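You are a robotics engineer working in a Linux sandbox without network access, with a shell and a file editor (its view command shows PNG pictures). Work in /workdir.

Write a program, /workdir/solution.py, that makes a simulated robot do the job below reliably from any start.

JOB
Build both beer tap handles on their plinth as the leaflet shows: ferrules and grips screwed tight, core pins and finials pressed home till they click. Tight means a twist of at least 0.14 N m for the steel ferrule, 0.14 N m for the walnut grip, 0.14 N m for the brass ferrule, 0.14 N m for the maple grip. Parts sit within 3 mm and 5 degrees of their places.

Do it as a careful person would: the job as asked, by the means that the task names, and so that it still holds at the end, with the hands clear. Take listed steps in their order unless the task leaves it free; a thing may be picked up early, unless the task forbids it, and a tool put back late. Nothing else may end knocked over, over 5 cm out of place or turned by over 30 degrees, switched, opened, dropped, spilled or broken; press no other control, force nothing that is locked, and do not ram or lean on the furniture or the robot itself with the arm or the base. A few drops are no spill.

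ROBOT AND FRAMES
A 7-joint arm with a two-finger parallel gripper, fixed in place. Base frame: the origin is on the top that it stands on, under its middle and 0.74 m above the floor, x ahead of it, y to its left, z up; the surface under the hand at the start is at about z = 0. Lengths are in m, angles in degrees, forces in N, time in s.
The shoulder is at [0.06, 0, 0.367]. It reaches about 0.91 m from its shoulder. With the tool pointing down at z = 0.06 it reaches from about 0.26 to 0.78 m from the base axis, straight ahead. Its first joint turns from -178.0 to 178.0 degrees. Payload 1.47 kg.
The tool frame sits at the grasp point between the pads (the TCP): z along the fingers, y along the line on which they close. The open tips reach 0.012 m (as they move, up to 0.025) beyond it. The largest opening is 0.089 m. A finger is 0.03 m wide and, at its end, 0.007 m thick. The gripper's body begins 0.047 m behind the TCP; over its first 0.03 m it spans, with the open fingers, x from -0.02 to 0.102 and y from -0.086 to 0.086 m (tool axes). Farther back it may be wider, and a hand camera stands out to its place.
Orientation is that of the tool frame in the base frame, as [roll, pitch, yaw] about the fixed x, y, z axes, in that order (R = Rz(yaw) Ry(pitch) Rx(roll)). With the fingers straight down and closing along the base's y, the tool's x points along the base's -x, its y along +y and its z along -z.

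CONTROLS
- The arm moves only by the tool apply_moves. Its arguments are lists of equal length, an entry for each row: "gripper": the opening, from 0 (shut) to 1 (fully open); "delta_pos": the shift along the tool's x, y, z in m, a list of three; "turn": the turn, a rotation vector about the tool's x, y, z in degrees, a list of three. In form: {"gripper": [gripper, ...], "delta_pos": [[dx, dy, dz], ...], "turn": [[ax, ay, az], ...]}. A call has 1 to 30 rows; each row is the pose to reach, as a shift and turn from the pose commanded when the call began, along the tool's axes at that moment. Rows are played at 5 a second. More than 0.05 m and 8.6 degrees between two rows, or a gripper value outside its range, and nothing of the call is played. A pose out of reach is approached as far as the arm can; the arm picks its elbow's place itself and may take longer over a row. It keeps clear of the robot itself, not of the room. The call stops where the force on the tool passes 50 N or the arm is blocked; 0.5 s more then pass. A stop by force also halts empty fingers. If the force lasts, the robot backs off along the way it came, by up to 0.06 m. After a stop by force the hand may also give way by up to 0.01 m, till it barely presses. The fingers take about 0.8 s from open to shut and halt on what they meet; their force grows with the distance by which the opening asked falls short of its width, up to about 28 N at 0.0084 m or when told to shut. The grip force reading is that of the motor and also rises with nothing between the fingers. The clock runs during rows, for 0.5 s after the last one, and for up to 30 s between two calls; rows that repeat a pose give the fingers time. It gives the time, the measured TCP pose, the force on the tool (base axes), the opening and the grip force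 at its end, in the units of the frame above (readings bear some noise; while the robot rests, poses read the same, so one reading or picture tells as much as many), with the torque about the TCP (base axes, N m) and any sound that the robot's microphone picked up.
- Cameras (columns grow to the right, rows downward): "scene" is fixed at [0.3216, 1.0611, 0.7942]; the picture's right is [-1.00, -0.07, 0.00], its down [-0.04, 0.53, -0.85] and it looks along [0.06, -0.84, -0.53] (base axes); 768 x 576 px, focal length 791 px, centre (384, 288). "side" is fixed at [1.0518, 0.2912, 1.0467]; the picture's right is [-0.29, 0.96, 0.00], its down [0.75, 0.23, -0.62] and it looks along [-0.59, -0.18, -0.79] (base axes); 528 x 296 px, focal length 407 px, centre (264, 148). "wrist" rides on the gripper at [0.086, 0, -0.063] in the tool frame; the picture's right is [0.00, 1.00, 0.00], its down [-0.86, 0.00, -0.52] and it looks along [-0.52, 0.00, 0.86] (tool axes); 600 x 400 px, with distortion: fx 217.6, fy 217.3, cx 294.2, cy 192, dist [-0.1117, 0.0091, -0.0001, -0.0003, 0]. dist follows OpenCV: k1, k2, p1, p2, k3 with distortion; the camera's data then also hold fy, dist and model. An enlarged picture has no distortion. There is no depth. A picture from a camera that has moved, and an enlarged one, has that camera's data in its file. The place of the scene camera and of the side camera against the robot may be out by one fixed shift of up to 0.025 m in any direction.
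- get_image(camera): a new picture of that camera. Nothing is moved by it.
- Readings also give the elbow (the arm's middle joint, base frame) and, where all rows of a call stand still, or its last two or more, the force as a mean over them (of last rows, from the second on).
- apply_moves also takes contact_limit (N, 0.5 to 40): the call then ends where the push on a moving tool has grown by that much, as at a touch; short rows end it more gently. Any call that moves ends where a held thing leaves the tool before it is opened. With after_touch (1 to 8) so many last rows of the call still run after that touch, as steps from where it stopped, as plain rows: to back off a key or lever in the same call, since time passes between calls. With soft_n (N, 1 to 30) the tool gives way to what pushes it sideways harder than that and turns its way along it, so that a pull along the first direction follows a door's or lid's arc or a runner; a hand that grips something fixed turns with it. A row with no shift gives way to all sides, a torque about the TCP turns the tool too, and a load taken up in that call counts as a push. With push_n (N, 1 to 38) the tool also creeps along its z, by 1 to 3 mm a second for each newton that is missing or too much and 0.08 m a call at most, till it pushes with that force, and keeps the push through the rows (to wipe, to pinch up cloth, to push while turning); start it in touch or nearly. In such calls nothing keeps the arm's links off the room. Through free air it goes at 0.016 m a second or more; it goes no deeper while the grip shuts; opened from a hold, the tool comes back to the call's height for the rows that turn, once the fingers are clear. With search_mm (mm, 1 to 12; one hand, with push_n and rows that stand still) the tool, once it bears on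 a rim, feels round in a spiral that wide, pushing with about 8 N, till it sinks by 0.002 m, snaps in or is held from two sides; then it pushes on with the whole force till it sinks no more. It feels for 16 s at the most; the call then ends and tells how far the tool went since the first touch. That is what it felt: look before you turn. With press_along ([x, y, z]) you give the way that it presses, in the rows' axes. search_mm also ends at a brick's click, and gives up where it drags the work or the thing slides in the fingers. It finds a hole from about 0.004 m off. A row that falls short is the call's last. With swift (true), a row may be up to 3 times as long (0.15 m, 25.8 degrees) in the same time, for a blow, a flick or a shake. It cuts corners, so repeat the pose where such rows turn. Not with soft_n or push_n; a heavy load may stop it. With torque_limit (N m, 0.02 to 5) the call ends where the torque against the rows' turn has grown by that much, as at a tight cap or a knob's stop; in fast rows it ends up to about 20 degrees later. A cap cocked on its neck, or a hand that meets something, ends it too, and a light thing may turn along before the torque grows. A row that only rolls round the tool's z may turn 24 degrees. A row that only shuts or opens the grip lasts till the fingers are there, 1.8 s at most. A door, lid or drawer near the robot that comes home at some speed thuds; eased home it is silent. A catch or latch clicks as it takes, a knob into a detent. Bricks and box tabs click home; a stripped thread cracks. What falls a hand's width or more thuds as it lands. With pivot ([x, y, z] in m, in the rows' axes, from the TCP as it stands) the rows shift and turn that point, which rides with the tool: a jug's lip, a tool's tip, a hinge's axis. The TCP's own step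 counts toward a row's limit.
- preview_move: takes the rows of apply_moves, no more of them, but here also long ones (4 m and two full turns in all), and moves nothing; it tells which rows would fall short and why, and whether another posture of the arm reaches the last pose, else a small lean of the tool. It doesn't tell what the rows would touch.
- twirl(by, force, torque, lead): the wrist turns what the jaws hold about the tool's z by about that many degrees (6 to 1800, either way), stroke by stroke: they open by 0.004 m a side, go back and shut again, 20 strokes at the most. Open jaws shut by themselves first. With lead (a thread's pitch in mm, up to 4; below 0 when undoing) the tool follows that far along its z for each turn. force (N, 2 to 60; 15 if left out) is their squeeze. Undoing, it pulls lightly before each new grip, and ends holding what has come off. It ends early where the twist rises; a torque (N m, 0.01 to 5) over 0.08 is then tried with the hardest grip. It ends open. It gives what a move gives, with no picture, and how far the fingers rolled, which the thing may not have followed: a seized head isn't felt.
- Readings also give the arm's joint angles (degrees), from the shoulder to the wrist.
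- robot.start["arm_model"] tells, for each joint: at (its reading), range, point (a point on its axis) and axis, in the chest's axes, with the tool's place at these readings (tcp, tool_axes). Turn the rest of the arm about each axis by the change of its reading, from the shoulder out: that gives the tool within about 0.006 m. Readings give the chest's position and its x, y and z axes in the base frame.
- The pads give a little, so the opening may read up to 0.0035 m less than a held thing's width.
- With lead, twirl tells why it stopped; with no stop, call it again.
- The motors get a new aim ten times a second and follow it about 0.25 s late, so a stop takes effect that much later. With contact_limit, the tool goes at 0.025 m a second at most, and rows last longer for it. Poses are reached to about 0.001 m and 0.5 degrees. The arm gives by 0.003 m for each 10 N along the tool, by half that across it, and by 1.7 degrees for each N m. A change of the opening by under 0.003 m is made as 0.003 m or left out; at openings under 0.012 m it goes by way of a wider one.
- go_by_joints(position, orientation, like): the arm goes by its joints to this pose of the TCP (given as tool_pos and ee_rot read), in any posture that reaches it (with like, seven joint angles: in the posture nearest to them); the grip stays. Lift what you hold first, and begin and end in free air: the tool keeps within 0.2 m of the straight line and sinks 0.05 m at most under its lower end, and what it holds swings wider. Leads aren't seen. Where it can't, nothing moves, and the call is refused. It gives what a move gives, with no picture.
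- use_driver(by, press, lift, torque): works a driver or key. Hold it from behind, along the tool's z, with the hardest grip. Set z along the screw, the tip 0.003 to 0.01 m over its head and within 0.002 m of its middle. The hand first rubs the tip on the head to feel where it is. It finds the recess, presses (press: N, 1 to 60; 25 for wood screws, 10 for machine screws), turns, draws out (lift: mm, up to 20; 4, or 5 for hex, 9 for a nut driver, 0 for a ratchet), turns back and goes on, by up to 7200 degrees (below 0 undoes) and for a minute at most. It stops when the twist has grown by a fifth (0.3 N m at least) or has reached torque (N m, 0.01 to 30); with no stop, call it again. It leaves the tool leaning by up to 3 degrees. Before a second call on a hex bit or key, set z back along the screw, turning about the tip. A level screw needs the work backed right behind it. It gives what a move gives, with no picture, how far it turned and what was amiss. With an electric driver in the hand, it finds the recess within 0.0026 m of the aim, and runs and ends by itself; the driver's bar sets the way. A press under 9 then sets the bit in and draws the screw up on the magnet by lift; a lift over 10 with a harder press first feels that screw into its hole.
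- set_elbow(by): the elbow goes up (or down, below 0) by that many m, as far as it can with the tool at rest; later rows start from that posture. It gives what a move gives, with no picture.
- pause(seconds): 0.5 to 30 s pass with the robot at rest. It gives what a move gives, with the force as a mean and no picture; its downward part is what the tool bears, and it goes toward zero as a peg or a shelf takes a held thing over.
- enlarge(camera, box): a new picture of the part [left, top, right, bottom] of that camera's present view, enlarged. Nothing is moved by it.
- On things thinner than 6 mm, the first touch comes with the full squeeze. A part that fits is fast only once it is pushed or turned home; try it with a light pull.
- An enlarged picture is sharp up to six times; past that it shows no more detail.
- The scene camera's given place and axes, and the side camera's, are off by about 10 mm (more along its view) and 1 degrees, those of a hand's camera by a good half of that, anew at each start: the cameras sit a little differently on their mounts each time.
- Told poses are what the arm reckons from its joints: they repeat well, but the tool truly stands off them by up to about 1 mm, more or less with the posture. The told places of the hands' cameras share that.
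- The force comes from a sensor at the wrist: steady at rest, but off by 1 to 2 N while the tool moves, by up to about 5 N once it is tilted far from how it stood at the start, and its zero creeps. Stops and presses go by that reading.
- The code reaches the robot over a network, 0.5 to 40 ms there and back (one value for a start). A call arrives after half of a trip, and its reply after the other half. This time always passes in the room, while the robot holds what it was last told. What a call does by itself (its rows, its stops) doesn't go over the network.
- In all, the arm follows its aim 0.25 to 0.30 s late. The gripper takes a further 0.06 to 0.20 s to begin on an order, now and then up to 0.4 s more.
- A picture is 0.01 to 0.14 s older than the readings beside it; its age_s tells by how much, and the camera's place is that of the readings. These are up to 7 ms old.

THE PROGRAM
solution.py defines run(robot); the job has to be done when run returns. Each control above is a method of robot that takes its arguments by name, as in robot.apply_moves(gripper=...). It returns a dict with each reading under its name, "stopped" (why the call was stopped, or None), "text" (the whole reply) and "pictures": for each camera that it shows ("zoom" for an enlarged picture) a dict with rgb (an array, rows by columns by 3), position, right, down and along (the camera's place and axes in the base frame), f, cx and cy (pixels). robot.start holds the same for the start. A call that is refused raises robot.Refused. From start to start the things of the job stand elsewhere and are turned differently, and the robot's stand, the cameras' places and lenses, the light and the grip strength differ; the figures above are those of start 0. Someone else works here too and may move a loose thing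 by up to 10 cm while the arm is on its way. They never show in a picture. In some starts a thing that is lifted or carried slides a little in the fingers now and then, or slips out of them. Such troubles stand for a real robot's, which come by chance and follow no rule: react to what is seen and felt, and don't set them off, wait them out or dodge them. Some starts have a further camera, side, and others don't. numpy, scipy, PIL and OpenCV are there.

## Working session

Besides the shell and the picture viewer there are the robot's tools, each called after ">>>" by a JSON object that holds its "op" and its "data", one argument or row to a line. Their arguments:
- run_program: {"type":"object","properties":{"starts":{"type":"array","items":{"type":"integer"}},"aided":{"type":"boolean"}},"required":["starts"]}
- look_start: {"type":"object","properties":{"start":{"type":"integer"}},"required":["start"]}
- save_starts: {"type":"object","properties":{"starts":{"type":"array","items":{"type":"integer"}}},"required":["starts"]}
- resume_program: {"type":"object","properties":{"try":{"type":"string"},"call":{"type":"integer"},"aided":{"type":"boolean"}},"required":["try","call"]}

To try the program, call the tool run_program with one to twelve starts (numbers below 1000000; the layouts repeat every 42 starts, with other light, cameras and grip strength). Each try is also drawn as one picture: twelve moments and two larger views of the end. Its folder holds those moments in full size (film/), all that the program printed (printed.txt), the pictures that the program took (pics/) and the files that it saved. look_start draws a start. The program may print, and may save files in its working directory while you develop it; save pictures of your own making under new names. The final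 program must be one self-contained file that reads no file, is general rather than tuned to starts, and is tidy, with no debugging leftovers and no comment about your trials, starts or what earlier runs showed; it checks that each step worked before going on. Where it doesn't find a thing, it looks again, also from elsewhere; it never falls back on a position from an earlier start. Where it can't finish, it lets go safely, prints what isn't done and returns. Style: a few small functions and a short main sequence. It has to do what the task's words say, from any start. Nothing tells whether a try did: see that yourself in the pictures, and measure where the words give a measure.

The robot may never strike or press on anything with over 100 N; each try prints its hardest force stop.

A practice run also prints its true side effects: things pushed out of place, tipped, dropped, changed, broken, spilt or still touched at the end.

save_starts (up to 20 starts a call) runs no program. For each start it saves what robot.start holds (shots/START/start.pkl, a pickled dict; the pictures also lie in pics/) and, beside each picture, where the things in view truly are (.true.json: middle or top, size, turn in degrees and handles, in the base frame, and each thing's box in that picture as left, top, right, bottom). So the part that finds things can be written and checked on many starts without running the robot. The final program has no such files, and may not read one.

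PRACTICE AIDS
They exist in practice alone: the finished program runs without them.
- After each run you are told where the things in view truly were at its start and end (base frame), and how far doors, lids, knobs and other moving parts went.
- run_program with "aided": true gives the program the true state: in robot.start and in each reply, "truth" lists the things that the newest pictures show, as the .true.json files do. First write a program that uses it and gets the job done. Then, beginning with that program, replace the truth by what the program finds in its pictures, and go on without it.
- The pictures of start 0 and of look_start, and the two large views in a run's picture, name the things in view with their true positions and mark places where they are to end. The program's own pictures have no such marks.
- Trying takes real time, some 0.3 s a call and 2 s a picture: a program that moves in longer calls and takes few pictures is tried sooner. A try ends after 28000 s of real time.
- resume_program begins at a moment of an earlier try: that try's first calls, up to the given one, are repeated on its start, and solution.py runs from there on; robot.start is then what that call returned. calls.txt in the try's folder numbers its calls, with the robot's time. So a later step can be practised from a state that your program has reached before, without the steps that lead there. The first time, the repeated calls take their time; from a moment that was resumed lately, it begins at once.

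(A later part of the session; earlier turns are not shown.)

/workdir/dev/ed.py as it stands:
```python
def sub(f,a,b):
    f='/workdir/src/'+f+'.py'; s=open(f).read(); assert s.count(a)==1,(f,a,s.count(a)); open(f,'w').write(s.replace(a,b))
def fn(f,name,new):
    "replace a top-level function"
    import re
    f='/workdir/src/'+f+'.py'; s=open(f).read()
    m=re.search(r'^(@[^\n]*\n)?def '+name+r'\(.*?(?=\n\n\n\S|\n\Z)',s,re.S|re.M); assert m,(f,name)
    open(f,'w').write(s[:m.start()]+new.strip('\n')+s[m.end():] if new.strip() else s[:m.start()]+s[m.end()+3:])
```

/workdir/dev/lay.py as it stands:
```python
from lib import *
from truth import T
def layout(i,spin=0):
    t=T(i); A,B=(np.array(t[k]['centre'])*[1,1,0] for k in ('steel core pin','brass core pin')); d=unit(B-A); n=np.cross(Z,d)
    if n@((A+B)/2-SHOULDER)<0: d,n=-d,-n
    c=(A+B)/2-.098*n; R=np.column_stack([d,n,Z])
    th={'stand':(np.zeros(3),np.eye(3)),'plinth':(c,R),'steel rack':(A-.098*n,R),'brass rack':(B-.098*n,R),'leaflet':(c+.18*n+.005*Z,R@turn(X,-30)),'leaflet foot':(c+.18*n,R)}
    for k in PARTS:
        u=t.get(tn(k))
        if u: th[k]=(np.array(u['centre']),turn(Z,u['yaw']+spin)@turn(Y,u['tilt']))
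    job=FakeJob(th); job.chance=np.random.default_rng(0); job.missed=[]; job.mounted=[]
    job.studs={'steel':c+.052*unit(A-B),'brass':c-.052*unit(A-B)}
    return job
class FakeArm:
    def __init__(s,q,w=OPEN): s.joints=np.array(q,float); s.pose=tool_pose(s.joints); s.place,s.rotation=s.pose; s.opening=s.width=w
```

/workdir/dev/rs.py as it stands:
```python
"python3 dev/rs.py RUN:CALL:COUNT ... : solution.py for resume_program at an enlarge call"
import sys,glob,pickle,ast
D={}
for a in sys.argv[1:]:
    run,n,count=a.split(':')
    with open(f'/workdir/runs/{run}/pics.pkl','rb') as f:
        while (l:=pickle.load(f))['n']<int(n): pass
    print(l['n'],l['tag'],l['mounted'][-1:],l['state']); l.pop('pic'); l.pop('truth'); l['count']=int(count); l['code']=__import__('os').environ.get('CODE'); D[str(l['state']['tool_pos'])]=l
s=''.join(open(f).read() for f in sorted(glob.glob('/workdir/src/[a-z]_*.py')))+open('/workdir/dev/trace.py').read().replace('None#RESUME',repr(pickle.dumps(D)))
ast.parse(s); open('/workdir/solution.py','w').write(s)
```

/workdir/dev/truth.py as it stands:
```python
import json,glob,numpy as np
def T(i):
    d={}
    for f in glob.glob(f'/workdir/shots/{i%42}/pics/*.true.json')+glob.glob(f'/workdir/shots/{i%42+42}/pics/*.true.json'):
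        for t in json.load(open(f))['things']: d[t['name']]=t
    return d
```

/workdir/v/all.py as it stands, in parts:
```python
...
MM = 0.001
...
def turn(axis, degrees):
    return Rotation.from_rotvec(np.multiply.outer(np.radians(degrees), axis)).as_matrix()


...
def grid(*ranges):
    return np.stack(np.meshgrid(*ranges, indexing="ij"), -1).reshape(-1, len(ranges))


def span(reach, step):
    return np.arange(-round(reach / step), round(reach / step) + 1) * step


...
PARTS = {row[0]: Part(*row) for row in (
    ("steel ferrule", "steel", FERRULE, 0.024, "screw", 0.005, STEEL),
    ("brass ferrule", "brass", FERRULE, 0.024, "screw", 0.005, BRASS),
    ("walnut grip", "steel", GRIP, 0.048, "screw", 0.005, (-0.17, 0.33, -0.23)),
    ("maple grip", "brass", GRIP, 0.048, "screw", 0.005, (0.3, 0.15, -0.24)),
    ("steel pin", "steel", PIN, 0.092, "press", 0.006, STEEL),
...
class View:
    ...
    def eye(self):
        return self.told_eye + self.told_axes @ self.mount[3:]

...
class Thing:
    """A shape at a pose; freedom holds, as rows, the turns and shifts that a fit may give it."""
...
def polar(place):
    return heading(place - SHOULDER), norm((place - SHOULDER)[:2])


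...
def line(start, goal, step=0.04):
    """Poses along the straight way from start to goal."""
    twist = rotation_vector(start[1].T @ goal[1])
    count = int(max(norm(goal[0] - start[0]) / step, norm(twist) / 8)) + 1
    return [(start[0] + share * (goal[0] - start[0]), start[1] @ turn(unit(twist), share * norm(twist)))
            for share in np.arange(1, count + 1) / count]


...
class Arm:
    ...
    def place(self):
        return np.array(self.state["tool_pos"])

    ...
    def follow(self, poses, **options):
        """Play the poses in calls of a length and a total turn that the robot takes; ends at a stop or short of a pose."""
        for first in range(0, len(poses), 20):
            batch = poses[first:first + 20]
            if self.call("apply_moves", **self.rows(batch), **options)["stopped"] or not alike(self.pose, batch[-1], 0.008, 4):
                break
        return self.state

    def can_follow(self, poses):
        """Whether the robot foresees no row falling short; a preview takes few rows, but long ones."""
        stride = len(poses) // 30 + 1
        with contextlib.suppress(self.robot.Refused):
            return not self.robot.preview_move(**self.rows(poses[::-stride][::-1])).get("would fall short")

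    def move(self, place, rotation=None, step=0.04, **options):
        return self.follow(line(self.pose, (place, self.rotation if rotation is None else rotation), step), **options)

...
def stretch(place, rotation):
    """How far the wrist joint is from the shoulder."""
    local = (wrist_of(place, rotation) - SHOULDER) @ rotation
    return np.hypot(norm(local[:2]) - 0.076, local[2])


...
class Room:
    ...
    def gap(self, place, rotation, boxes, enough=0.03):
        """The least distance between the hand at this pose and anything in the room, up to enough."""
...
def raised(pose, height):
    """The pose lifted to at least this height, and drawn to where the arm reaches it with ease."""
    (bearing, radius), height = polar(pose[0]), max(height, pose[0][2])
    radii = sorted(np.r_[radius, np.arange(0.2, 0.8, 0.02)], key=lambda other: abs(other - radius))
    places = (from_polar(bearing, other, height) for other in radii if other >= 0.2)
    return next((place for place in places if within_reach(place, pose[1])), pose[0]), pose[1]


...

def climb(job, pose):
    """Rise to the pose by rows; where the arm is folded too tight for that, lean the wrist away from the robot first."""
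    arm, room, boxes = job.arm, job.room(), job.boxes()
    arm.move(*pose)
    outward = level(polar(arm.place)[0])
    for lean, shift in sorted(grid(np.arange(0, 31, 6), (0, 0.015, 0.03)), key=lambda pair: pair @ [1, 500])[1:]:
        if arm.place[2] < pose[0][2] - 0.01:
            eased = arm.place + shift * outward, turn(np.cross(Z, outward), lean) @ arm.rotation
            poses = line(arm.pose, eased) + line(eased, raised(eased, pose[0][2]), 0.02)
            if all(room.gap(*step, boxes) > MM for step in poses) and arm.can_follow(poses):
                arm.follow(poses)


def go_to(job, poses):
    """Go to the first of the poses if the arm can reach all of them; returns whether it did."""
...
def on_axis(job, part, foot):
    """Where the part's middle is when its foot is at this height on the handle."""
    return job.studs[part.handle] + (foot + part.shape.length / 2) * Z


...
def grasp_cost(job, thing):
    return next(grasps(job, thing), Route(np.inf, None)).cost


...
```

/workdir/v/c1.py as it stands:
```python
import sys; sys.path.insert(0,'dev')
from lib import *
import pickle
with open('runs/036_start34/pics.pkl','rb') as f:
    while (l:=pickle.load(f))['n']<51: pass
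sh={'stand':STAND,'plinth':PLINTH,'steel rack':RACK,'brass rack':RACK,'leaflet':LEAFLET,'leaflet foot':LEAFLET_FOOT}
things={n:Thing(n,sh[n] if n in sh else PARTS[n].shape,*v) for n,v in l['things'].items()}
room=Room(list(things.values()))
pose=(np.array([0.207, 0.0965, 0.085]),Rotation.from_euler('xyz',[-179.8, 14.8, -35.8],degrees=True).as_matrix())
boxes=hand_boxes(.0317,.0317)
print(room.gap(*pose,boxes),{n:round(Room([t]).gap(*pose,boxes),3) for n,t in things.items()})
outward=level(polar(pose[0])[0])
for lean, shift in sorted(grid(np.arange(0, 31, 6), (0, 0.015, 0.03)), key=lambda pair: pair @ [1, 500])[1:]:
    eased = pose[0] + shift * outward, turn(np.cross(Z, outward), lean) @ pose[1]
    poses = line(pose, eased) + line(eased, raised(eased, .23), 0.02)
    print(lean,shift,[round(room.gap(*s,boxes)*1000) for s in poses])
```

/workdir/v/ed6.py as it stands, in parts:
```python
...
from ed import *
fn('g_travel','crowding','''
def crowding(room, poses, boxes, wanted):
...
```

```bash
cd /workdir && cat > v/ed1.py <<'E'
import sys; sys.path.insert(0,'dev')
from ed import *
fn('g_travel','climb','''def climb(job, pose):
    """Rise to the pose by rows; where the arm is folded too tight for that, ease the wrist away from the robot first."""
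    arm, room, boxes = job.arm, job.room(), job.boxes()
    arm.move(*pose)
    own = turn(Z, polar(arm.place)[0])
    for *shift, lean in sorted(grid(span(0.03, 0.015), span(0.04, 0.02), [0.03], (0, 0.02, 0.04, 0.06)), key=norm):
        if arm.place[2] > pose[0][2] - 0.01:
            return
        eased = arm.place + own @ shift, turn(own[:, 1], 400 * lean) @ arm.rotation
        poses = line(arm.pose, eased, 0.015) + line(eased, raised(eased, pose[0][2]), 0.02)
        if (stretch(*eased) > stretch(*arm.pose) + 0.005 and all(room.gap(*step, boxes) > MM for step in poses)
                and arm.can_follow(poses)):
            arm.follow(poses)
''')
E
python3 v/ed1.py; cat >> v/c1.py <<'E'
own = turn(Z, polar(pose[0])[0])
print(stretch(*pose))
for *shift, lean in sorted(grid(span(0.03, 0.015), span(0.04, 0.02), [0.03], (0, 0.02, 0.04, 0.06)), key=norm):
    eased = pose[0] + own @ shift, turn(own[:, 1], 400 * lean) @ pose[1]
    poses = line(pose, eased, 0.015) + line(eased, raised(eased, .23), 0.02)
    g=min(room.gap(*s,boxes) for s in poses)
    if g>MM and stretch(*eased)>stretch(*pose)+.005: print(np.round(shift,3),400*lean,round(g*1000),round(stretch(*eased),3))
E
python3 v/c1.py | tail -n +19 | head -30
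cat > v/mr.py <<'E'
import sys; sys.path.insert(0,'dev')
from lay import *
from multiprocessing import Pool
def one(i):
    job=layout(i); built={}; out=[]
    for name,part in PARTS.items():
        thing,later=job.things.get(name),copy.copy(job)
        later.things=job.things|built
        built[name]=Thing(name,part.shape,on_axis(job,part,part.home),np.eye(3))
        if thing and 'ferrule' not in name and 'pin' not in name:
            c=grasp_cost(later,thing)
            if c>1.8: out.append((name,round(c,1),round(grasp_cost(job,thing),1),round(polar(thing.place)[1],2)))
    return i,[o for o in out if o[1]>o[2]+.3]
if __name__=='__main__':
    for i,o in Pool(2).imap(one,range(42)): print(i,o,flush=True)
E
export OMP_NUM_THREADS=1 OPENBLAS_NUM_THREADS=1; timeout 550 python3 v/mr.py | sed 's/np.float64//g'
```

```text
0.13494876575675588
[0.015 0.    0.03 ] 0.0 5 0.145
[0.   0.   0.03] 8.0 4 0.165
[-0.015  0.     0.03 ] 8.0 9 0.15
[0.015 0.02  0.03 ] 0.0 3 0.141
[ 0.   -0.02  0.03] 8.0 7 0.171
[0.   0.02 0.03] 8.0 4 0.16
[-0.015 -0.02   0.03 ] 8.0 11 0.157
[-0.015  0.02   0.03 ] 8.0 9 0.146
[ 0.   -0.04  0.03] 0.0 11 0.146
[-0.03 -0.02  0.03] 8.0 13 0.143
[-0.015  0.     0.03 ] 16.0 6 0.184
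[ 0.015 -0.04   0.03 ] 0.0 4 0.16
[ 0.   -0.04  0.03] 8.0 9 0.178
[0.   0.04 0.03] 8.0 4 0.157
[-0.015 -0.04   0.03 ] 8.0 12 0.165
[-0.015 -0.02   0.03 ] 16.0 8 0.19
[-0.015  0.02   0.03 ] 16.0 5 0.18
[-0.015  0.04   0.03 ] 8.0 4 0.143
[-0.03  0.    0.03] 16.0 9 0.17
[-0.03 -0.02  0.03] 16.0 11 0.176
[-0.03  0.02  0.03] 16.0 2 0.165
[-0.03 -0.04  0.03] 8.0 15 0.151
[ 0.   -0.04  0.03] 16.0 4 0.211
[0.   0.04 0.03] 16.0 2 0.192
[-0.015 -0.04   0.03 ] 16.0 9 0.197
[-0.015  0.04   0.03 ] 16.0 3 0.177
[-0.03 -0.04  0.03] 16.0 13 0.183
[-0.015 -0.02   0.03 ] 24.0 1 0.224
[-0.03  0.    0.03] 24.0 7 0.204
0 []
1 [('maple grip', (6.2), (5.7), (0.22)), ('brass finial', (5.8), (5.4), (0.26))]
2 [('hop cone', (2.2), (1.1), (0.47))]
3 []
4 []
5 []
6 [('white collar', (6.4), (2.6), (0.2))]
```

```bash
cd /workdir && pkill -f v/mr.py; python3 dev/rs.py 035_start34:738:1
```

```text
738 take/still_there ['hop cone'] {'tool_pos': [0.2076, 0.0982, 0.0721], 'ee_rot': [-180.0, 15.4, -35.8], 'grip_width': 0.048}
```

>>> {"op": "resume_program", "data": {
  "try": "035_start34",
  "call": 734,
  "aided": true
}}

```text
start 34: the program ran to its end; ended at 2683 s after 673 calls; force stops 1, the hardest at 50 N; side effects: none; picture: runs/037_start34/film.png
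truly, at the start (base frame, m): red collar middle [0.503, 0.525, 0.006], turned 26.0 degrees; white collar middle [0.202, 0.103, 0.006], turned -43.0 degrees; wooden barrel middle [0.176, 0.462, 0.021], turned 154.0 degrees; black collar middle [0.269, -0.134, 0.015], turned -55.0 degrees; wooden hop cone middle [0.374, 0.119, 0.021], turned -53.0 degrees; steel ferrule middle [0.379, 0.283, 0.013], turned 21.0 degrees; walnut grip middle [0.213, 0.172, 0.016], turned 161.0 degrees; steel core pin middle [0.423, 0.394, 0.063], turned 91.0 degrees; steel finial middle [0.337, 0.497, 0.015], turned -9.0 degrees; brass ferrule middle [0.159, 0.284, 0.013], turned 88.0 degrees; maple grip middle [0.39, 0.19, 0.016], turned -77.0 degrees; brass core pin middle [0.36, -0.029, 0.063], turned 105.0 degrees; brass finial middle [0.317, -0.095, 0.03], turned -136.0 degrees; barrel handle rack middle [0.325, 0.393, 0.02], turned -89.0 degrees
truly, at the end (base frame, m): red collar middle [0.306, 0.231, 0.116], turned 39.0 degrees; white collar middle [0.305, 0.231, 0.17], turned -123.0 degrees; wooden barrel middle [0.306, 0.231, 0.143], turned -159.0 degrees; black collar middle [0.379, -0.119, 0.006], turned 125.0 degrees; blue collar middle [0.592, -0.046, 0.006], turned 156.0 degrees; wooden hop cone middle [0.412, 0.254, 0.02], turned 42.0 degrees; steel ferrule middle [0.307, 0.232, 0.043], turned 163.0 degrees; walnut grip middle [0.307, 0.232, 0.079], turned -97.0 degrees; steel core pin middle [0.306, 0.231, 0.143], turned 108.0 degrees; steel finial middle [0.337, 0.497, 0.015], turned -9.0 degrees; brass ferrule middle [0.307, 0.128, 0.043], turned -66.0 degrees; maple grip middle [0.524, -0.049, 0.016], turned -145.0 degrees; brass core pin middle [0.368, 0.129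, 0.005], turned 160.0 degrees; brass finial middle [0.317, -0.095, 0.03], turned -136.0 degrees; hop handle rack middle [0.266, -0.055, 0.02], turned -75.0 degrees; tap handle leaflet middle [0.573, 0.222, 0.133], turned -91.0 degrees
white collar: it slipped; trying again
white collar: it could not be picked up; trying again
white collar: it could not be picked up; trying again
white collar: the arm met something; trying again
```

```bash
cd /workdir; cat runs/037_start34/events.txt | cut -c1-200 | head -40; sed -n 48,80p runs/037_start34/log.txt | cut -c1-250 | grep -v '^##'
```

```text
48 inspect white collar: white collar at [200.9 102.5   3.8] tilt 0 sc 0.82 m 0.82 err [-1.1 -0.5 -2.2] tt 0
48 stock taken t=1492.2 missing []
51 grasp white collar cost 2.9 fits 1 pitch -15 w 32+8 tilt -15 side 0 roll -71 in hand [ 5.  0. 25.]
58   ! seat go_by_joints  heard: thud ; stopped: the held thing left the tool
58 TROUBLE in enter it slipped
58 TROUBLE in seat it slipped
66 NOT seen on handle
72 inspect white collar: white collar at [248.6 134.4   4.4] tilt 0 sc 0.76 m 0.76 err [-1.4 -1.6 -1.6] tt 0
72 TROUBLE in enter no way to get the hand there
79 DRAGGED NOT graspable white collar at [248.6 134.4   4.4] tilt 0 sc 0.76 m 0.76 err [-2.4 -1.6 -1.6] tt 0 to [0.2431 0.1654 0.0044]
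86 inspect white collar: white collar at [250.6 147.2   9.3] tilt 0 sc 0.24 m 0.06 err [-0.4 11.2  3.3] tt 0
132 inspect white collar: white collar at [248.7 135.4   4.4] tilt 0 sc 0.76 m 0.75 err [-2.3 -0.6 -1.6] tt 0
132 stock taken t=1646.9 missing []
132 TROUBLE in enter no way to get the hand there
139 DRAGGED NOT graspable white collar at [248.7 135.4   4.4] tilt 0 sc 0.76 m 0.75 err [-1.3 -2.6 -1.6] tt 0 to [0.2433 0.1665 0.0044]
146 inspect white collar: white collar at [249.7 149.3   9.5] tilt 0 sc 0.23 m 0.03 err [-0.3 11.3  3.5] tt 0
192 inspect white collar: white collar at [249.5 137.4   3.5] tilt 0 sc 0.73 m 0.73 err [-0.5 -0.6 -2.5] tt 0
192 stock taken t=1752.4 missing []
192 TROUBLE in enter no way to get the hand there
199 DRAGGED NOT graspable white collar at [249.5 137.4   3.5] tilt 0 sc 0.73 m 0.73 err [-0.5 -3.6 -2.5] tt 0 to [0.244  0.1684 0.0035]
206 inspect white collar: white collar at [251.  153.4  10.3] tilt 0 sc 0.25 m 0.09 err [ 1.  12.4  4.3] tt 0
252 inspect white collar: white collar at [248.2 140.7   3.7] tilt 0 sc 0.74 m 0.73 err [-1.8 -0.3 -2.3] tt 0
252 stock taken t=1859.3 missing []
252 TROUBLE in enter no way to get the hand there
259 DRAGGED NOT graspable white collar at [248.2 140.7   3.7] tilt 0 sc 0.74 m 0.73 err [-0.8 -3.3 -2.3] tt 0 to [0.2427 0.1717 0.0037]
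259 TROUBLE in take it could not be picked up
268 NOT seen on handle
274 inspect white collar: white collar at [251.4 155.3  10.5] tilt 0 sc 0.21 m 0.00 err [ 2.4 11.3  4.5] tt 0
319 inspect white collar: white collar at [247.3 143.6   4.7] tilt 0 sc 0.78 m 0.77 err [-1.7 -0.4 -1.3] tt 0
319 stock taken t=1981.7 missing []
319 TROUBLE in enter no way to get the hand there
326 DRAGGED NOT graspable white collar at [247.3 143.6   4.7] tilt 0 sc 0.78 m 0.77 err [-0.7 -3.4 -1.3] tt 0 to [0.2418 0.1746 0.0047]
333 inspect white collar: white collar at [249.9 158.5   9.4] tilt 0 sc 0.22 m 0.11 err [ 1.9 11.5  3.4] tt 0
379 inspect white collar: white collar at [246.2 147.1   5.2] tilt 0 sc 0.78 m 0.78 err [-1.8  0.1 -0.8] tt 0
379 stock taken t=2094.0 missing []
379 TROUBLE in enter no way to get the hand there
386 DRAGGED NOT graspable white collar at [246.2 147.1   5.2] tilt 0 sc 0.78 m 0.78 err [-0.8 -4.9 -0.8] tt 0 to [0.2407 0.1782 0.0052]
393 inspect white collar: white collar at [249.6 162.6   9.8] tilt 0 sc 0.24 m 0.06 err [ 2.6 10.6  3.8] tt 0
438 inspect white collar: white collar at [245.9 151.4   4.9] tilt 0 sc 0.77 m 0.77 err [-1.1 -0.6 -1.1] tt 0
438 stock taken t=2203.8 missing []
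48 enlarge take/inspect
49 take go_by_joints  [20, -40, 0, 172, 15, 57, 46] t 1512.2 [0.23, 0.106, 0.1998] [179.9, 15.1, -36.2] F [0.7, 0.2, 1.1] Tz 0.02 q [19, -40, 1, 172, 15, 57, 46] w 0.0474 | 
51 take mv4   t 1514.0 [0.2122, 0.0946, 0.0734] [-179.8, 15.0, -35.8] F [1.0, 0.3, 1.2] Tz 0.03 q [18, -3, 13, 176, 50, 19, 18] w 0.0474 | 
52 enlarge take/still_there
53 take/close_on mv1   t 1515.2 [0.2119, 0.0946, 0.0731] [-179.9, 14.9, -35.8] F [0.6, 0.4, 1.1] Tz 0.03 q [18, -2, 13, 176, 50, 19, 17] w 0.039 | 
54 take/close_on mv16 {'contact_limit': 4}  t 1519.0 [0.2031, 0.1016, 0.0302] [-179.8, 14.9, -35.8] F [0.6, 0.2, 1.1] Tz 0.01 q [18, 17, 20, 167, 85, 9, -13] w 0.039 | 
55 take/close_on mv1   t 1520.2 [0.2029, 0.1014, 0.0303] [-179.8, 14.9, -35.8] F [0.2, -0.4, 3.9] Tz 0.02 q [18, 17, 20, 168, 85, 9, -12] w 0.0317 | 
56 take mv5   t 1522.2 [0.2108, 0.0939, 0.1026] [179.7, 15.1, -36.0] F [0.6, 0.4, 0.8] Tz 0.0 q [4, -17, 25, 178, 42, 31, 25] w 0.0317 | 
57 seat mv4   t 1523.7 [0.2306, 0.1058, 0.2606] [179.8, 15.1, -36.0] F [0.8, 0.3, 1.0] Tz 0.02 q [-2, -50, 19, 164, 26, 77, 36] w 0.0317 | 
58 seat go_by_joints  [43, -8, 0, 135, 0, 68, 0] t 1525.0 [0.2573, 0.1469, 0.2798] [-178.3, 14.9, -3.5] F [1.3, -0.5, 1.2] Tz -0.03 q [15, -34, 12, 153, 16, 73, 22] w 0.0 | heard: thud ; stopped: the held thing left the tool
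59 let_go mv1   t 1526.1 [0.2565, 0.1464, 0.2797] [-178.3, 14.9, -4.1] F [0.8, 0.4, 1.1] Tz 0.01 q [15, -34, 12, 153, 16, 73, 22] w 0.016 | 
60 let_go mv4   t 1527.5 [0.2572, 0.146, 0.3396] [-178.3, 15.0, -4.1] F [0.9, 0.1, 1.0] Tz 0.0 q [14, -37, 11, 145, 15, 84, 23] w 0.016 | 
61 seen_on_handle/look go_by_joints  [27, -41, 0, 145, 0, 81, 0] t 1529.7 [0.287, 0.1142, 0.3647] [-179.8, 5.1, 26.7] F [0.5, 0.2, 1.1] Tz -0.02 q [26, -41, 1, 144, 0, 81, -1] w 0.016 | 
62 enlarge seen_on_handle
63 seen_on_handle/look go_by_joints  [74, -43, 0, 146, 0, 79, 0] t 1531.6 [0.1279, 0.2467, 0.3611] [-180.0, 2.6, 74.3] F [0.7, 0.4, 0.9] Tz -0.01 q [72, -43, 2, 146, 1, 79, -1] w 0.016 | 
64 enlarge seen_on_handle
65 seen_on_handle/look go_by_joints  [49, -7, 0, 118, 0, 75, 0] t 1534.0 [0.3327, 0.3141, 0.3648] [-180.0, 5.3, 49.1] F [0.2, 0.1, 1.1] Tz -0.01 q [48, -7, 1, 118, 0, 75, 0] w 0.016 | 
66 enlarge seen_on_handle
67 take/inspect/look go_by_joints  [38, -25, 0, 141, 0, 70, 0] t 1536.4 [0.3106, 0.1979, 0.325] [179.9, 5.1, 38.4] F [0.5, 0.3, 1.0] Tz 0.0 q [38, -25, 1, 141, 0, 70, 0] w 0.016 | 
68 enlarge take/inspect
69 take/inspect/look go_by_joints  [79, -40, 0, 151, 0, 74, 0] t 1538.1 [0.1077, 0.2493, 0.3248] [179.8, 5.0, 79.3] F [0.7, 0.4, 0.7] Tz -0.01 q [77, -40, 2, 151, 1, 74, -1] w 0.016 | 
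70 enlarge take/inspect
71 take/inspect/look go_by_joints  [54, -31, 0, 145, 0, 71, 0] t 1539.6 [0.2312, 0.2372, 0.3249] [-179.8, 4.9, 54.2] F [0.4, 0.3, 0.9] Tz -0.01 q [53, -31, 1, 145, 1, 71, -1] w 0.016 | 
72 enlarge take/inspect
```

```bash
cd /workdir && grep -E "^(7[2-9]|8[0-6]|13[3-9]) " runs/037_start34/log.txt | cut -c1-330 | grep -v '^##'; tail -n +41 runs/037_start34/events.txt | cut -c1-220; grep -B6 -A6 "passed its limit" runs/037_start34/log.txt | cut -c1-300 | head -40
```

```text
72 enlarge take/inspect
73 take/drag mv1   t 1570.8 [0.231, 0.2373, 0.3248] [-179.9, 4.9, 54.3] F [0.4, 0.5, 1.0] Tz 0.0 q [53, -31, 1, 145, 0, 71, -1] w 0.0 | 
74 take/drag go_by_joints  [53, -33, 0, 169, -24, 52, -56] t 1574.2 [0.2435, 0.1417, 0.2006] [-179.8, 20.0, 125.4] F [0.7, 0.7, 1.1] Tz -0.06 q [53, -33, 0, 169, -24, 53, -56] w 0.0 | 
76 take/drag mv4   t 1575.6 [0.2442, 0.1411, 0.0625] [179.7, 20.1, 125.5] F [0.6, 0.6, 1.0] Tz -0.05 q [39, 8, 4, 165, -68, 22, -17] w 0.0 | 
77 take/drag mv17 {'contact_limit': 3}  t 1578.8 [0.2443, 0.1414, 0.0399] [179.7, 20.0, 125.5] F [0.6, 0.8, 1.9] Tz -0.06 q [39, 15, 2, 162, -78, 21, -7] w 0.0 | stopped in row 13: contact
78 take/drag mv16 {'push_n': 5}  t 1582.6 [0.2364, 0.1858, 0.0312] [179.7, 20.1, 125.5] F [0.8, 0.8, 1.3] Tz -0.06 q [43, 20, 7, 156, -70, 23, -7] w 0.0 | 
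79 take/drag mv5   t 1584.2 [0.2358, 0.1852, 0.0708] [179.7, 20.0, 125.5] F [0.9, 0.5, 0.9] Tz -0.06 q [40, 8, 12, 162, -54, 26, -21] w 0.0 | 
80 take/inspect/look mv4   t 1586.5 [0.2369, 0.1853, 0.2005] [179.7, 20.0, 125.5] F [0.8, 0.7, 0.9] Tz -0.06 q [47, -25, 14, 164, -17, 50, -55] w 0.0 | 
81 take/inspect/look go_by_joints  [47, -40, 0, 151, 0, 74, 0] t 1588.4 [0.2336, 0.1858, 0.3246] [-179.8, 4.6, 47.3] F [0.7, 0.5, 1.2] Tz -0.01 q [47, -40, 0, 151, 0, 74, -1] w 0.0 | 
82 enlarge take/inspect
83 take/inspect/look go_by_joints  [87, -40, 0, 151, 0, 74, 0] t 1590.0 [0.0727, 0.2536, 0.3247] [179.9, 5.0, 87.2] F [0.8, 0.7, 1.0] Tz -0.02 q [85, -40, 2, 151, 1, 74, -1] w 0.0 | 
84 enlarge take/inspect
85 take/inspect/look go_by_joints  [66, -34, 0, 147, 0, 72, 0] t 1592.1 [0.1747, 0.2551, 0.3249] [-180.0, 4.9, 65.8] F [0.6, 0.7, 1.1] Tz -0.02 q [64, -34, 2, 147, 1, 72, -1] w 0.0 | 
86 enlarge take/inspect
133 take/drag mv1   t 1677.7 [0.1051, 0.2494, 0.3249] [-180.0, 5.1, 79.8] F [0.6, 0.1, 1.0] Tz -0.01 q [78, -40, 2, 151, 1, 74, -1] w 0.0 | 
134 take/drag go_by_joints  [53, -33, 0, 169, -24, 52, -56] t 1681.0 [0.2435, 0.1418, 0.1996] [-179.9, 20.1, 125.8] F [0.4, 0.4, 0.6] Tz -0.04 q [53, -33, 0, 169, -24, 52, -56] w 0.0 | 
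136 take/drag mv4   t 1682.5 [0.2442, 0.1427, 0.0631] [179.9, 20.0, 125.8] F [0.1, 0.7, 0.9] Tz -0.03 q [39, 8, 3, 165, -66, 22, -18] w 0.0 | 
137 take/drag mv18 {'contact_limit': 3}  t 1686.0 [0.244, 0.1425, 0.0398] [179.8, 19.8, 125.7] F [0.7, 0.4, 1.4] Tz -0.04 q [40, 15, 1, 162, -78, 21, -8] w 0.0 | stopped in row 15: contact
138 take/drag mv15 {'push_n': 5}  t 1689.5 [0.2361, 0.1871, 0.0297] [179.8, 19.9, 125.7] F [0.6, 0.2, 0.8] Tz -0.04 q [43, 20, 6, 156, -69, 23, -8] w 0.0 | 
139 take/drag mv4   t 1690.9 [0.2359, 0.1867, 0.0705] [179.8, 19.8, 125.7] F [0.6, 0.4, 0.7] Tz -0.05 q [40, 8, 12, 161, -54, 26, -22] w 0.0 | 
438 TROUBLE in enter no way to get the hand there
445 DRAGGED NOT graspable white collar at [245.9 151.4   4.9] tilt 0 sc 0.77 m 0.77 err [ 0.9 -6.6 -1.1] tt 0 to [0.2404 0.1824 0.0049]
452 inspect white collar: white collar at [246.9 165.8   5.2] tilt 14 sc 0.34 m 0.21 err [ 1.9  7.8 -0.8] tt 0
498 inspect white collar: white collar at [243.2 157.4   4.5] tilt 0 sc 0.80 m 0.79 err [-1.8 -0.6 -1.5] tt 0
498 stock taken t=2314.1 missing []
498 TROUBLE in enter no way to get the hand there
505 DRAGGED NOT graspable white collar at [243.2 157.4   4.5] tilt 0 sc 0.80 m 0.79 err [ 0.2 -7.6 -1.5] tt 0 to [0.2377 0.1884 0.0045]
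505 TROUBLE in take it could not be picked up
514 NOT seen on handle
520 inspect white collar: white collar at [246.  174.2   4.5] tilt 0 sc 0.27 m 0.10 err [ 3.   9.2 -1.5] tt 0
566 inspect white collar: white collar at [242.1 164.4   4.6] tilt 0 sc 0.81 m 0.80 err [-0.9 -0.6 -1.4] tt 0
566 stock taken t=2433.5 missing []
566 TROUBLE in enter no way to get the hand there
572   ! take/drag apply_moves  stopped in row 10: the force on the tool passed its limit at 50 N (the readings are from after the stop)
572 TROUBLE in drag the arm met something
572 TROUBLE in take the arm met something
581 NOT seen on handle
587 inspect white collar: white collar at [242.  175.1  11. ] tilt 0 sc 0.17 m 0.05 err [ 2.  12.1  5. ] tt 0
634 inspect white collar: white collar at [238.3 162.5   4.7] tilt 0 sc 0.83 m 0.82 err [-1.7 -0.5 -1.3] tt 0
634 stock taken t=2551.2 missing []
634 TROUBLE in enter no way to get the hand there
641 DRAGGED NOT graspable white collar at [238.3 162.5   4.7] tilt 0 sc 0.83 m 0.82 err [ 0.3 -2.5 -1.3] tt 0 to [0.2142 0.1828 0.0047]
648 inspect white collar: white collar at [235.8 164.4   4.3] tilt 0 sc 0.81 m 0.81 err [-2.2 -0.6 -1.7] tt 0
651 grasp white collar cost 3.8 fits 1 pitch -7 w 32+8 tilt -7 side 0 roll 86 in hand [-7.  0. 26.]
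662   ! seat apply_moves search the tool went since the first touch: [-0.0032, -0.0031, -0.0004]
664 seated white collar foot 161.8
672 on handle off [-2.3 -1.2  0.2] white collar at [303.4 230.3 170.2] tilt 0 sc 0.73 m 0.73 err [-1.6 -0.7  0.2] tt 0
672 DONE white collar t=2683.1
672 END mem 299 cpu 1247 t 2683.1
## stock taken t=2433.5 missing []
## TROUBLE in enter no way to get the hand there
567 take/drag mv1   t 2464.8 [0.2238, 0.2556, 0.3246] [-179.8, 5.1, 57.5] F [0.9, 0.3, 0.4] Tz -0.01 q [56, -29, 1, 143, 1, 70, -1] w 0.0 | 
568 take/drag go_by_joints  [57, -23, 0, 169, -29, 43, -52] t 2468.5 [0.2365, 0.1708, 0.1695] [-179.9, 19.9, 132.2] F [1.1, 0.3, 0.4] Tz -0.05 q [57, -23, 0, 168, -29, 43, -53] w 0.0 | 
570 take/drag mv3   t 2469.7 [0.237, 0.1705, 0.0634] [179.8, 20.3, 131.7] F [1.1, 0.2, 0.5] Tz -0.06 q [48, 9, 2, 163, -64, 23, -20] w 0.0 | 
571 take/drag mv18 {'contact_limit': 3}  t 2473.1 [0.2361, 0.171, 0.04] [179.8, 20.3, 131.8] F [0.8, 0.4, 2.0] Tz -0.06 q [48, 16, 0, 160, -74, 21, -10] w 0.0 | stopped in row 14: contact
572 take/drag mv16 {'push_n': 5}  t 2475.6 [0.2323, 0.1946, 0.033] [179.8, 20.3, 131.8] F [1.1, 0.3, 0.3] Tz -0.05 q [50, 19, 2, 157, -70, 22, -10] w 0.0 | stopped in row 10: the force on the tool passed its limit at 50 N (the readings are from after the stop)
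##   ! take/drag apply_moves  stopped in row 10: the force on the tool passed its limit at 50 N (the readings are from after the stop)
## TROUBLE in drag the arm met something
## TROUBLE in take the arm met something
573 let_go mv1   t 2476.8 [0.2338, 0.1953, 0.0338] [179.7, 20.4, 131.7] F [1.8, 1.0, 3.0] Tz -0.06 q [50, 19, 2, 156, -70, 22, -10] w 0.0157 | 
574 let_go mv4   t 2478.4 [0.2322, 0.1944, 0.0926] [179.8, 20.3, 131.8] F [1.1, 0.5, 0.2] Tz -0.07 q [47, 2, 9, 163, -47, 28, -31] w 0.016 | 
575 seen_on_handle/look mv3   t 2479.8 [0.2327, 0.1941, 0.2] [179.7, 20.2, 131.8] F [1.2, 0.2, 0.3] Tz -0.08 q [54, -25, 9, 164, -21, 49, -56] w 0.016 | 
576 seen_on_handle/look go_by_joints  [47, -43, 0, 147, 0, 78, 0] t 2481.6 [0.2357, 0.1874, 0.3601] [179.9, 2.0, 46.9] F [1.2, 0.5, 0.2] Tz -0.01 q [46, -43, 0, 147, 0, 78, 0] w 0.016 | 
```

```bash
cd /workdir && cat src/c_models.py; cat dev/p5.py | head -30
```

```text
SOCKET = (5, 4), (5, 1), (6.1, 0)
FERRULE = turned(*SOCKET, (12.1, 0), (13, 1.2), (13, 16.7), (10.8, 24), (3.2, 24), (3.2, 36.8), (0, 36.8),
                 waist=14, lean=20)
GRIP = bored((11.3, 0), (13, 10), (14.9, 25), (16.4, 40), (17, 50), (16.9, 57), (15.6, 62), waist=50, lean=5)
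PIN = turned((0, 0), (4.9, 0), (4.9, 98), (0, 98), waist=62, lean=0)
PIN_TIP = Shape(lathes=[((0, 0, -49), [(4.9, 53), (4.9, 96.8), (3.7, 98), (0, 98)])])
WIDE_COLLAR, SLIM_COLLAR = (bored((radius, 0.3), (radius, 11.7), waist=10, lean=30) for radius in (17.8, 15.8))
BARREL = bored((15.5, 0), (17.6, 6), (19.5, 14), (19.8, 21), (19.5, 28), (17.6, 36), (15.5, 42), waist=21, lean=15)
HOP_CONE = bored((15, 0), (19.6, 9), (17.6, 17.3), (20.5, 18.3), (16.9, 25.4), (19.8, 26.4), (13.6, 35.4), (16.6, 36.4),
                 (12, 42), waist=19, lean=12)
BALL = turned(*SOCKET, (8.9, 0), (12.8, 5), (14.2, 10), (14.5, 15), (13.8, 20), (11.5, 25), (7.5, 28.3), (3, 29.3),
              (0, 29.3), waist=15, lean=24)
ACORN = turned(*SOCKET, (12.7, 0), (13.2, 1), (13.9, 10), (12.4, 17.5), (10.6, 22.5), (7.6, 27), (4.4, 30.2), (1.8, 31.8),
               (0, 32), waist=10, lean=20)
STUD_OFFSET, STUD_TOP, PIN_HOLDER = 0.052, 0.038, np.array([0, 0.098, 0.063])
STUD = [(0, 0), (15.3, 0), (15.3, 2), (4.8, 2), (4.8, 16), (0, 16)]
PLINTH = Shape([((-99.8, -39.8, 0), (99.8, 39.8, 21.3)), ((-120, -12, 0), (-100, 12, 2)), ((100, -12, 0), (120, 12, 2))],
               [((side * 52, 0, 22), STUD) for side in (-1, 1)], step=2)
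RACK = Shape([((-70, -120, 0), (70, 120, 13.7)), ((-20, 83, 13.7), (20, 113, 39.6))], step=3)
LEAFLET = Shape([((-210, 0, 0), (210, 3, 297))], step=6)
LEAFLET_FOOT = Shape([((-210, 0, 0), (210, 193, 5))], step=6)
MAST, MAST_SIDE = np.array([-0.09, 0.19, 0.1]), 80
STAND = Shape([((-180, -128, 75), (140, 205, 100))],
              [((0, 0, 0), [(0, 0), (120, 0), (120, 75), (0, 75)]),
               (MAST / MM, [(0, 0), (28, 0), (28, 800), (0, 800)])], step=6)

# The parts in the leaflet's order. A part's foot ends at the height home, after being screwed or pressed down by travel.
Part = collections.namedtuple("Part", "name handle shape home fixing travel colour")
STEEL, BRASS = (-0.05, 0.01, -0.01), (-0.3, 0.26, -0.85)
PARTS = {row[0]: Part(*row) for row in (
    ("steel ferrule", "steel", FERRULE, 0.024, "screw", 0.005, STEEL),
    ("brass ferrule", "brass", FERRULE, 0.024, "screw", 0.005, BRASS),
    ("walnut grip", "steel", GRIP, 0.048, "screw", 0.005, (-0.17, 0.33, -0.23)),
    ("maple grip", "brass", GRIP, 0.048, "screw", 0.005, (0.3, 0.15, -0.24)),
    ("steel pin", "steel", PIN, 0.092, "press", 0.006, STEEL),
    ("brass pin", "brass", PIN, 0.092, "press", 0.006, BRASS),
    ("red collar", "steel", WIDE_COLLAR, 0.110, None, 0, (-0.45, 0.92, -0.06)),
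    ("black collar", "brass", WIDE_COLLAR, 0.110, None, 0, (-0.75, 0.02, 0.02)),
    ("barrel", "steel", BARREL, 0.122, None, 0, (-0.15, 0.31, -0.39)),
    ("hop cone", "brass", HOP_CONE, 0.122, None, 0, (-0.25, -0.32, -0.66)),
    ("white collar", "steel", SLIM_COLLAR, 0.164, None, 0, (0.4, 0.03, -0.04)),
    ("blue collar", "brass", SLIM_COLLAR, 0.164, None, 0, (-0.3, -0.34, 0.49)),
    ("steel finial", "steel", BALL, 0.176, "press", 0.002, STEEL),
    ("brass finial", "brass", ACORN, 0.176, "press", 0.002, BRASS))}
from lib import *
def last(run,name,nmax=9999,k=3,tag='inspect'):
    "the last inspection views that show the part near their middle"
    A=[l for l in pics(run) if tag in l['tag'] and l['n']<=nmax]; out=[]
    for l in A[::-1]:
        u=[u for u in l['truth'] or [] if u['name']==tn(name)]
        if u:
            v=mkviews([l],l['mount'].copy(),[l['tag']])[0]; P=np.array(u[0]['centre'])
            if norm(v.project(P)-v.size/2)<110: v.P=P; v.u=u[0]; out.append(v)
        if len(out)==k: break
    return out
def crop(v,P,h,n=300):
    px=v.project(P); h=h/v.pixel_size(P); s=n/2/h
    return cv2.warpAffine(v.rgb[...,::-1],np.array([[s,0,n/2-px[0]*s],[0,s,n/2-px[1]*s]]),(n,n),flags=cv2.INTER_CUBIC)
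if __name__=='__main__':
    ims=[crop(v,v.P,.08,400) for v in last('023_start14','maple grip')]+[crop(v,v.P,.07,400) for v in last('023_start9','brass ferrule',450)]
    mont(ims,3,'v/a.png')
```

```bash
cd /workdir && grep -n "left_at" src/*.py dev/trace.py | cut -c1-170; cat src/b_shape.py | sed -n 1,102p
```

```text
src/g_travel.py:13:        self.left_at, self.foot_at, self.missed, self.guesses, self.surveys = {}, -Z, [], [], 0
src/j_stock.py:65:    if name not in job.things and name in job.left_at:
src/j_stock.py:66:        find_among(job, name, [job.left_at.pop(name)], LIKELY + 0.05)
src/k_grasp.py:124:    job.left_at[thing.name] = job.things.pop(thing.name).place + 0.7 * (end - start)
src/k_grasp.py:145:        job.left_at[name] = job.things.pop(name).place
src/k_grasp.py:160:        job.left_at[held.name] = np.minimum(arm.place + arm.rotation @ held.place, [9, 9, 0.025])
src/l_build.py:208:            job.left_at[part.name] = np.minimum(job.things.pop(part.name).place, [9, 9, 0.025])
dev/trace.py:66:_wrap('set_down',lambda r,job:f'set down {job.left_at and list(job.left_at.values())[-1]} tool {job.arm.state["ee_rot"]}')
dev/trace.py:79:_wrap('drag',lambda r,job,t:f'DRAGGED NOT graspable {_err(t)} to {job.left_at[t.name]}')

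class Shape:
    """Boxes (low corner, high corner) and turned profiles (origin, [(radius, height), ...]), given in mm."""

    def __init__(self, boxes=(), lathes=(), step=1.5):
        self.boxes = [np.array(box) * MM for box in boxes]
        self.lathes = [(np.array(origin) * MM, np.array(profile) * MM) for origin, profile in lathes]
        self.step = step * MM
        edges = [edge for box in self.boxes for edge in self.box_edges(*box)]
        edges += [ring for lathe in self.lathes for ring in self.rings(*lathe)]
        self.point, self.tangent, self.face_a, self.face_b = np.concatenate(edges, axis=1)
        self.sharp = angle(self.face_a, self.face_b) > 28
        self.walls = np.array([wall for lathe in self.lathes for wall in self.wall_samples(*lathe)]).reshape(-1, 6)

    def box_edges(self, low, high):
        for along, side_a, side_b in itertools.product(range(3), (0, 1), (0, 1)):
            a, b = (along + 1) % 3, (along + 2) % 3
            places = np.arange(low[along] + self.step / 2, high[along], self.step)
            edge = np.zeros((4, len(places), 3))
            edge[0, :, along], edge[0, :, a], edge[0, :, b] = places, (low, high)[side_a][a], (low, high)[side_b][b]
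            edge[1, :, along], edge[2, :, a], edge[3, :, b] = 1, 2 * side_a - 1, 2 * side_b - 1
            yield edge

    def rings(self, origin, profile):
        faces = unit(np.diff(profile, axis=0))[:, ::-1] * [1, -1]
        for (radius, height), below, above in zip(profile[1:-1], faces, faces[1:]):
            out = level(np.linspace(0, 360, max(12, int(2 * np.pi * radius / self.step)), endpoint=False))
            yield np.array([origin + radius * out + height * Z, np.cross(Z, out),
                            below[0] * out + below[1] * Z, above[0] * out + above[1] * Z])

    def wall_samples(self, origin, profile):
        for start, end in zip(profile, profile[1:]):
            outward, upward = unit(end - start)[::-1] * [1, -1]
            count = max(1, round(norm(end - start) / self.step))
            for share in (np.arange(count) + 0.5) / count if outward > 0.1 else ():
                radius, height = start + share * (end - start)
                yield *(origin + height * Z), radius, outward, upward

    def inside(self, points):
        """Which points lie in the solid; holes count as filled."""
        found = np.zeros(points.shape[:-1], bool)
        for low, high in self.boxes:
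            found |= np.all((points > low) & (points < high), axis=-1)
        for origin, profile in self.lathes:
            rim = profile[profile[:, 1].argmin():len(profile) - profile[::-1, 1].argmax()]
            local = points - origin
            found |= np.hypot(local[..., 0], local[..., 1]) < np.interp(local[..., 2], *rim.T[::-1], left=0, right=0)
        return found

    def outline(self, eye):
        """Points, tangents and (on the silhouette only) outward normals of the edges seen from eye."""
        sight = eye - self.point
        sees_a, sees_b = np.sum(sight * self.face_a, 1) > 0, np.sum(sight * self.face_b, 1) > 0
        rim = sees_a != sees_b
        keep = rim | (sees_a & self.sharp)
        parts = [(self.point[keep], self.tangent[keep], ((self.face_a + self.face_b) * rim[:, None])[keep])]
        centre, (radius, outward, upward) = self.walls[:, :3], self.walls[:, 3:].T
        sight = eye - centre
        cosine = (radius * outward - upward * sight[:, 2]) / (outward * norm(sight[:, :2], axis=1) + 1e-9)
        ok = abs(cosine) < 1
        for side in (-1, 1):
            bearing = np.arctan2(sight[ok, 1], sight[ok, 0]) + side * np.arccos(cosine[ok])
            out = np.column_stack([np.cos(bearing), np.sin(bearing), 0 * bearing])
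            parts.append((centre[ok] + radius[ok, None] * out, outward[ok, None] * Z - upward[ok, None] * out,
                          outward[ok, None] * out + upward[ok, None] * Z))
        point, tangent, normal = (np.concatenate(column) for column in zip(*parts))
        ray = point + unit(eye - point) * (np.array([2.5, 5, 8, 13, 20, 30]) * MM)[:, None, None] + normal * 0.3 * MM
        seen = ~self.inside(ray).any(0)
        return point[seen], tangent[seen], normal[seen]

    def rest(self, rotation):
        """How high the origin is over the top that the shape rests on."""
        return -np.min(rotation[..., 2, :] @ self.point.T, axis=-1)

    def surface(self):
        """Points all over the solid, for keeping clear of it."""
        clouds = [grid(*(np.linspace(a, b, int((b - a) / (2 * self.step)) + 2) for a, b in zip(low, high)))
                  for low, high in self.boxes]
        clouds = [c[(c == c.max(0)).any(1) | (c == c.min(0))[:, :2].any(1)] for c in clouds]
        clouds += [wall[:3] + wall[3] * level(np.linspace(0, 360, int(3 * wall[3] / self.step) + 2))
                   for wall in self.walls[::2]]
        return np.concatenate(clouds + [self.point[::2]])


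def turned(*profile, waist, lean):
    """A turned part about its middle; the profile runs from the axis at the foot round to the axis at the top.

    It is gripped at the height waist, and rocks back onto its foot when let go at up to lean degrees.
    """
    radii, heights = np.transpose(profile)
    length = heights.min() + heights.max()
    shape = Shape(lathes=[((0, 0, -length / 2), profile)])
    shape.length, shape.radius = length * MM, radii.max() * MM
    shape.waist, shape.lean = (waist - length / 2) * MM, lean
    shape.two_faced = np.array_equal(radii, radii[::-1])
    return shape


def bored(*wall, **handling):
    foot, top = wall[0][1], wall[-1][1]
    return turned((5.7, foot + 3), (5.7, foot), *wall, (5.7, top), (5.7, top - 3), **handling)
```

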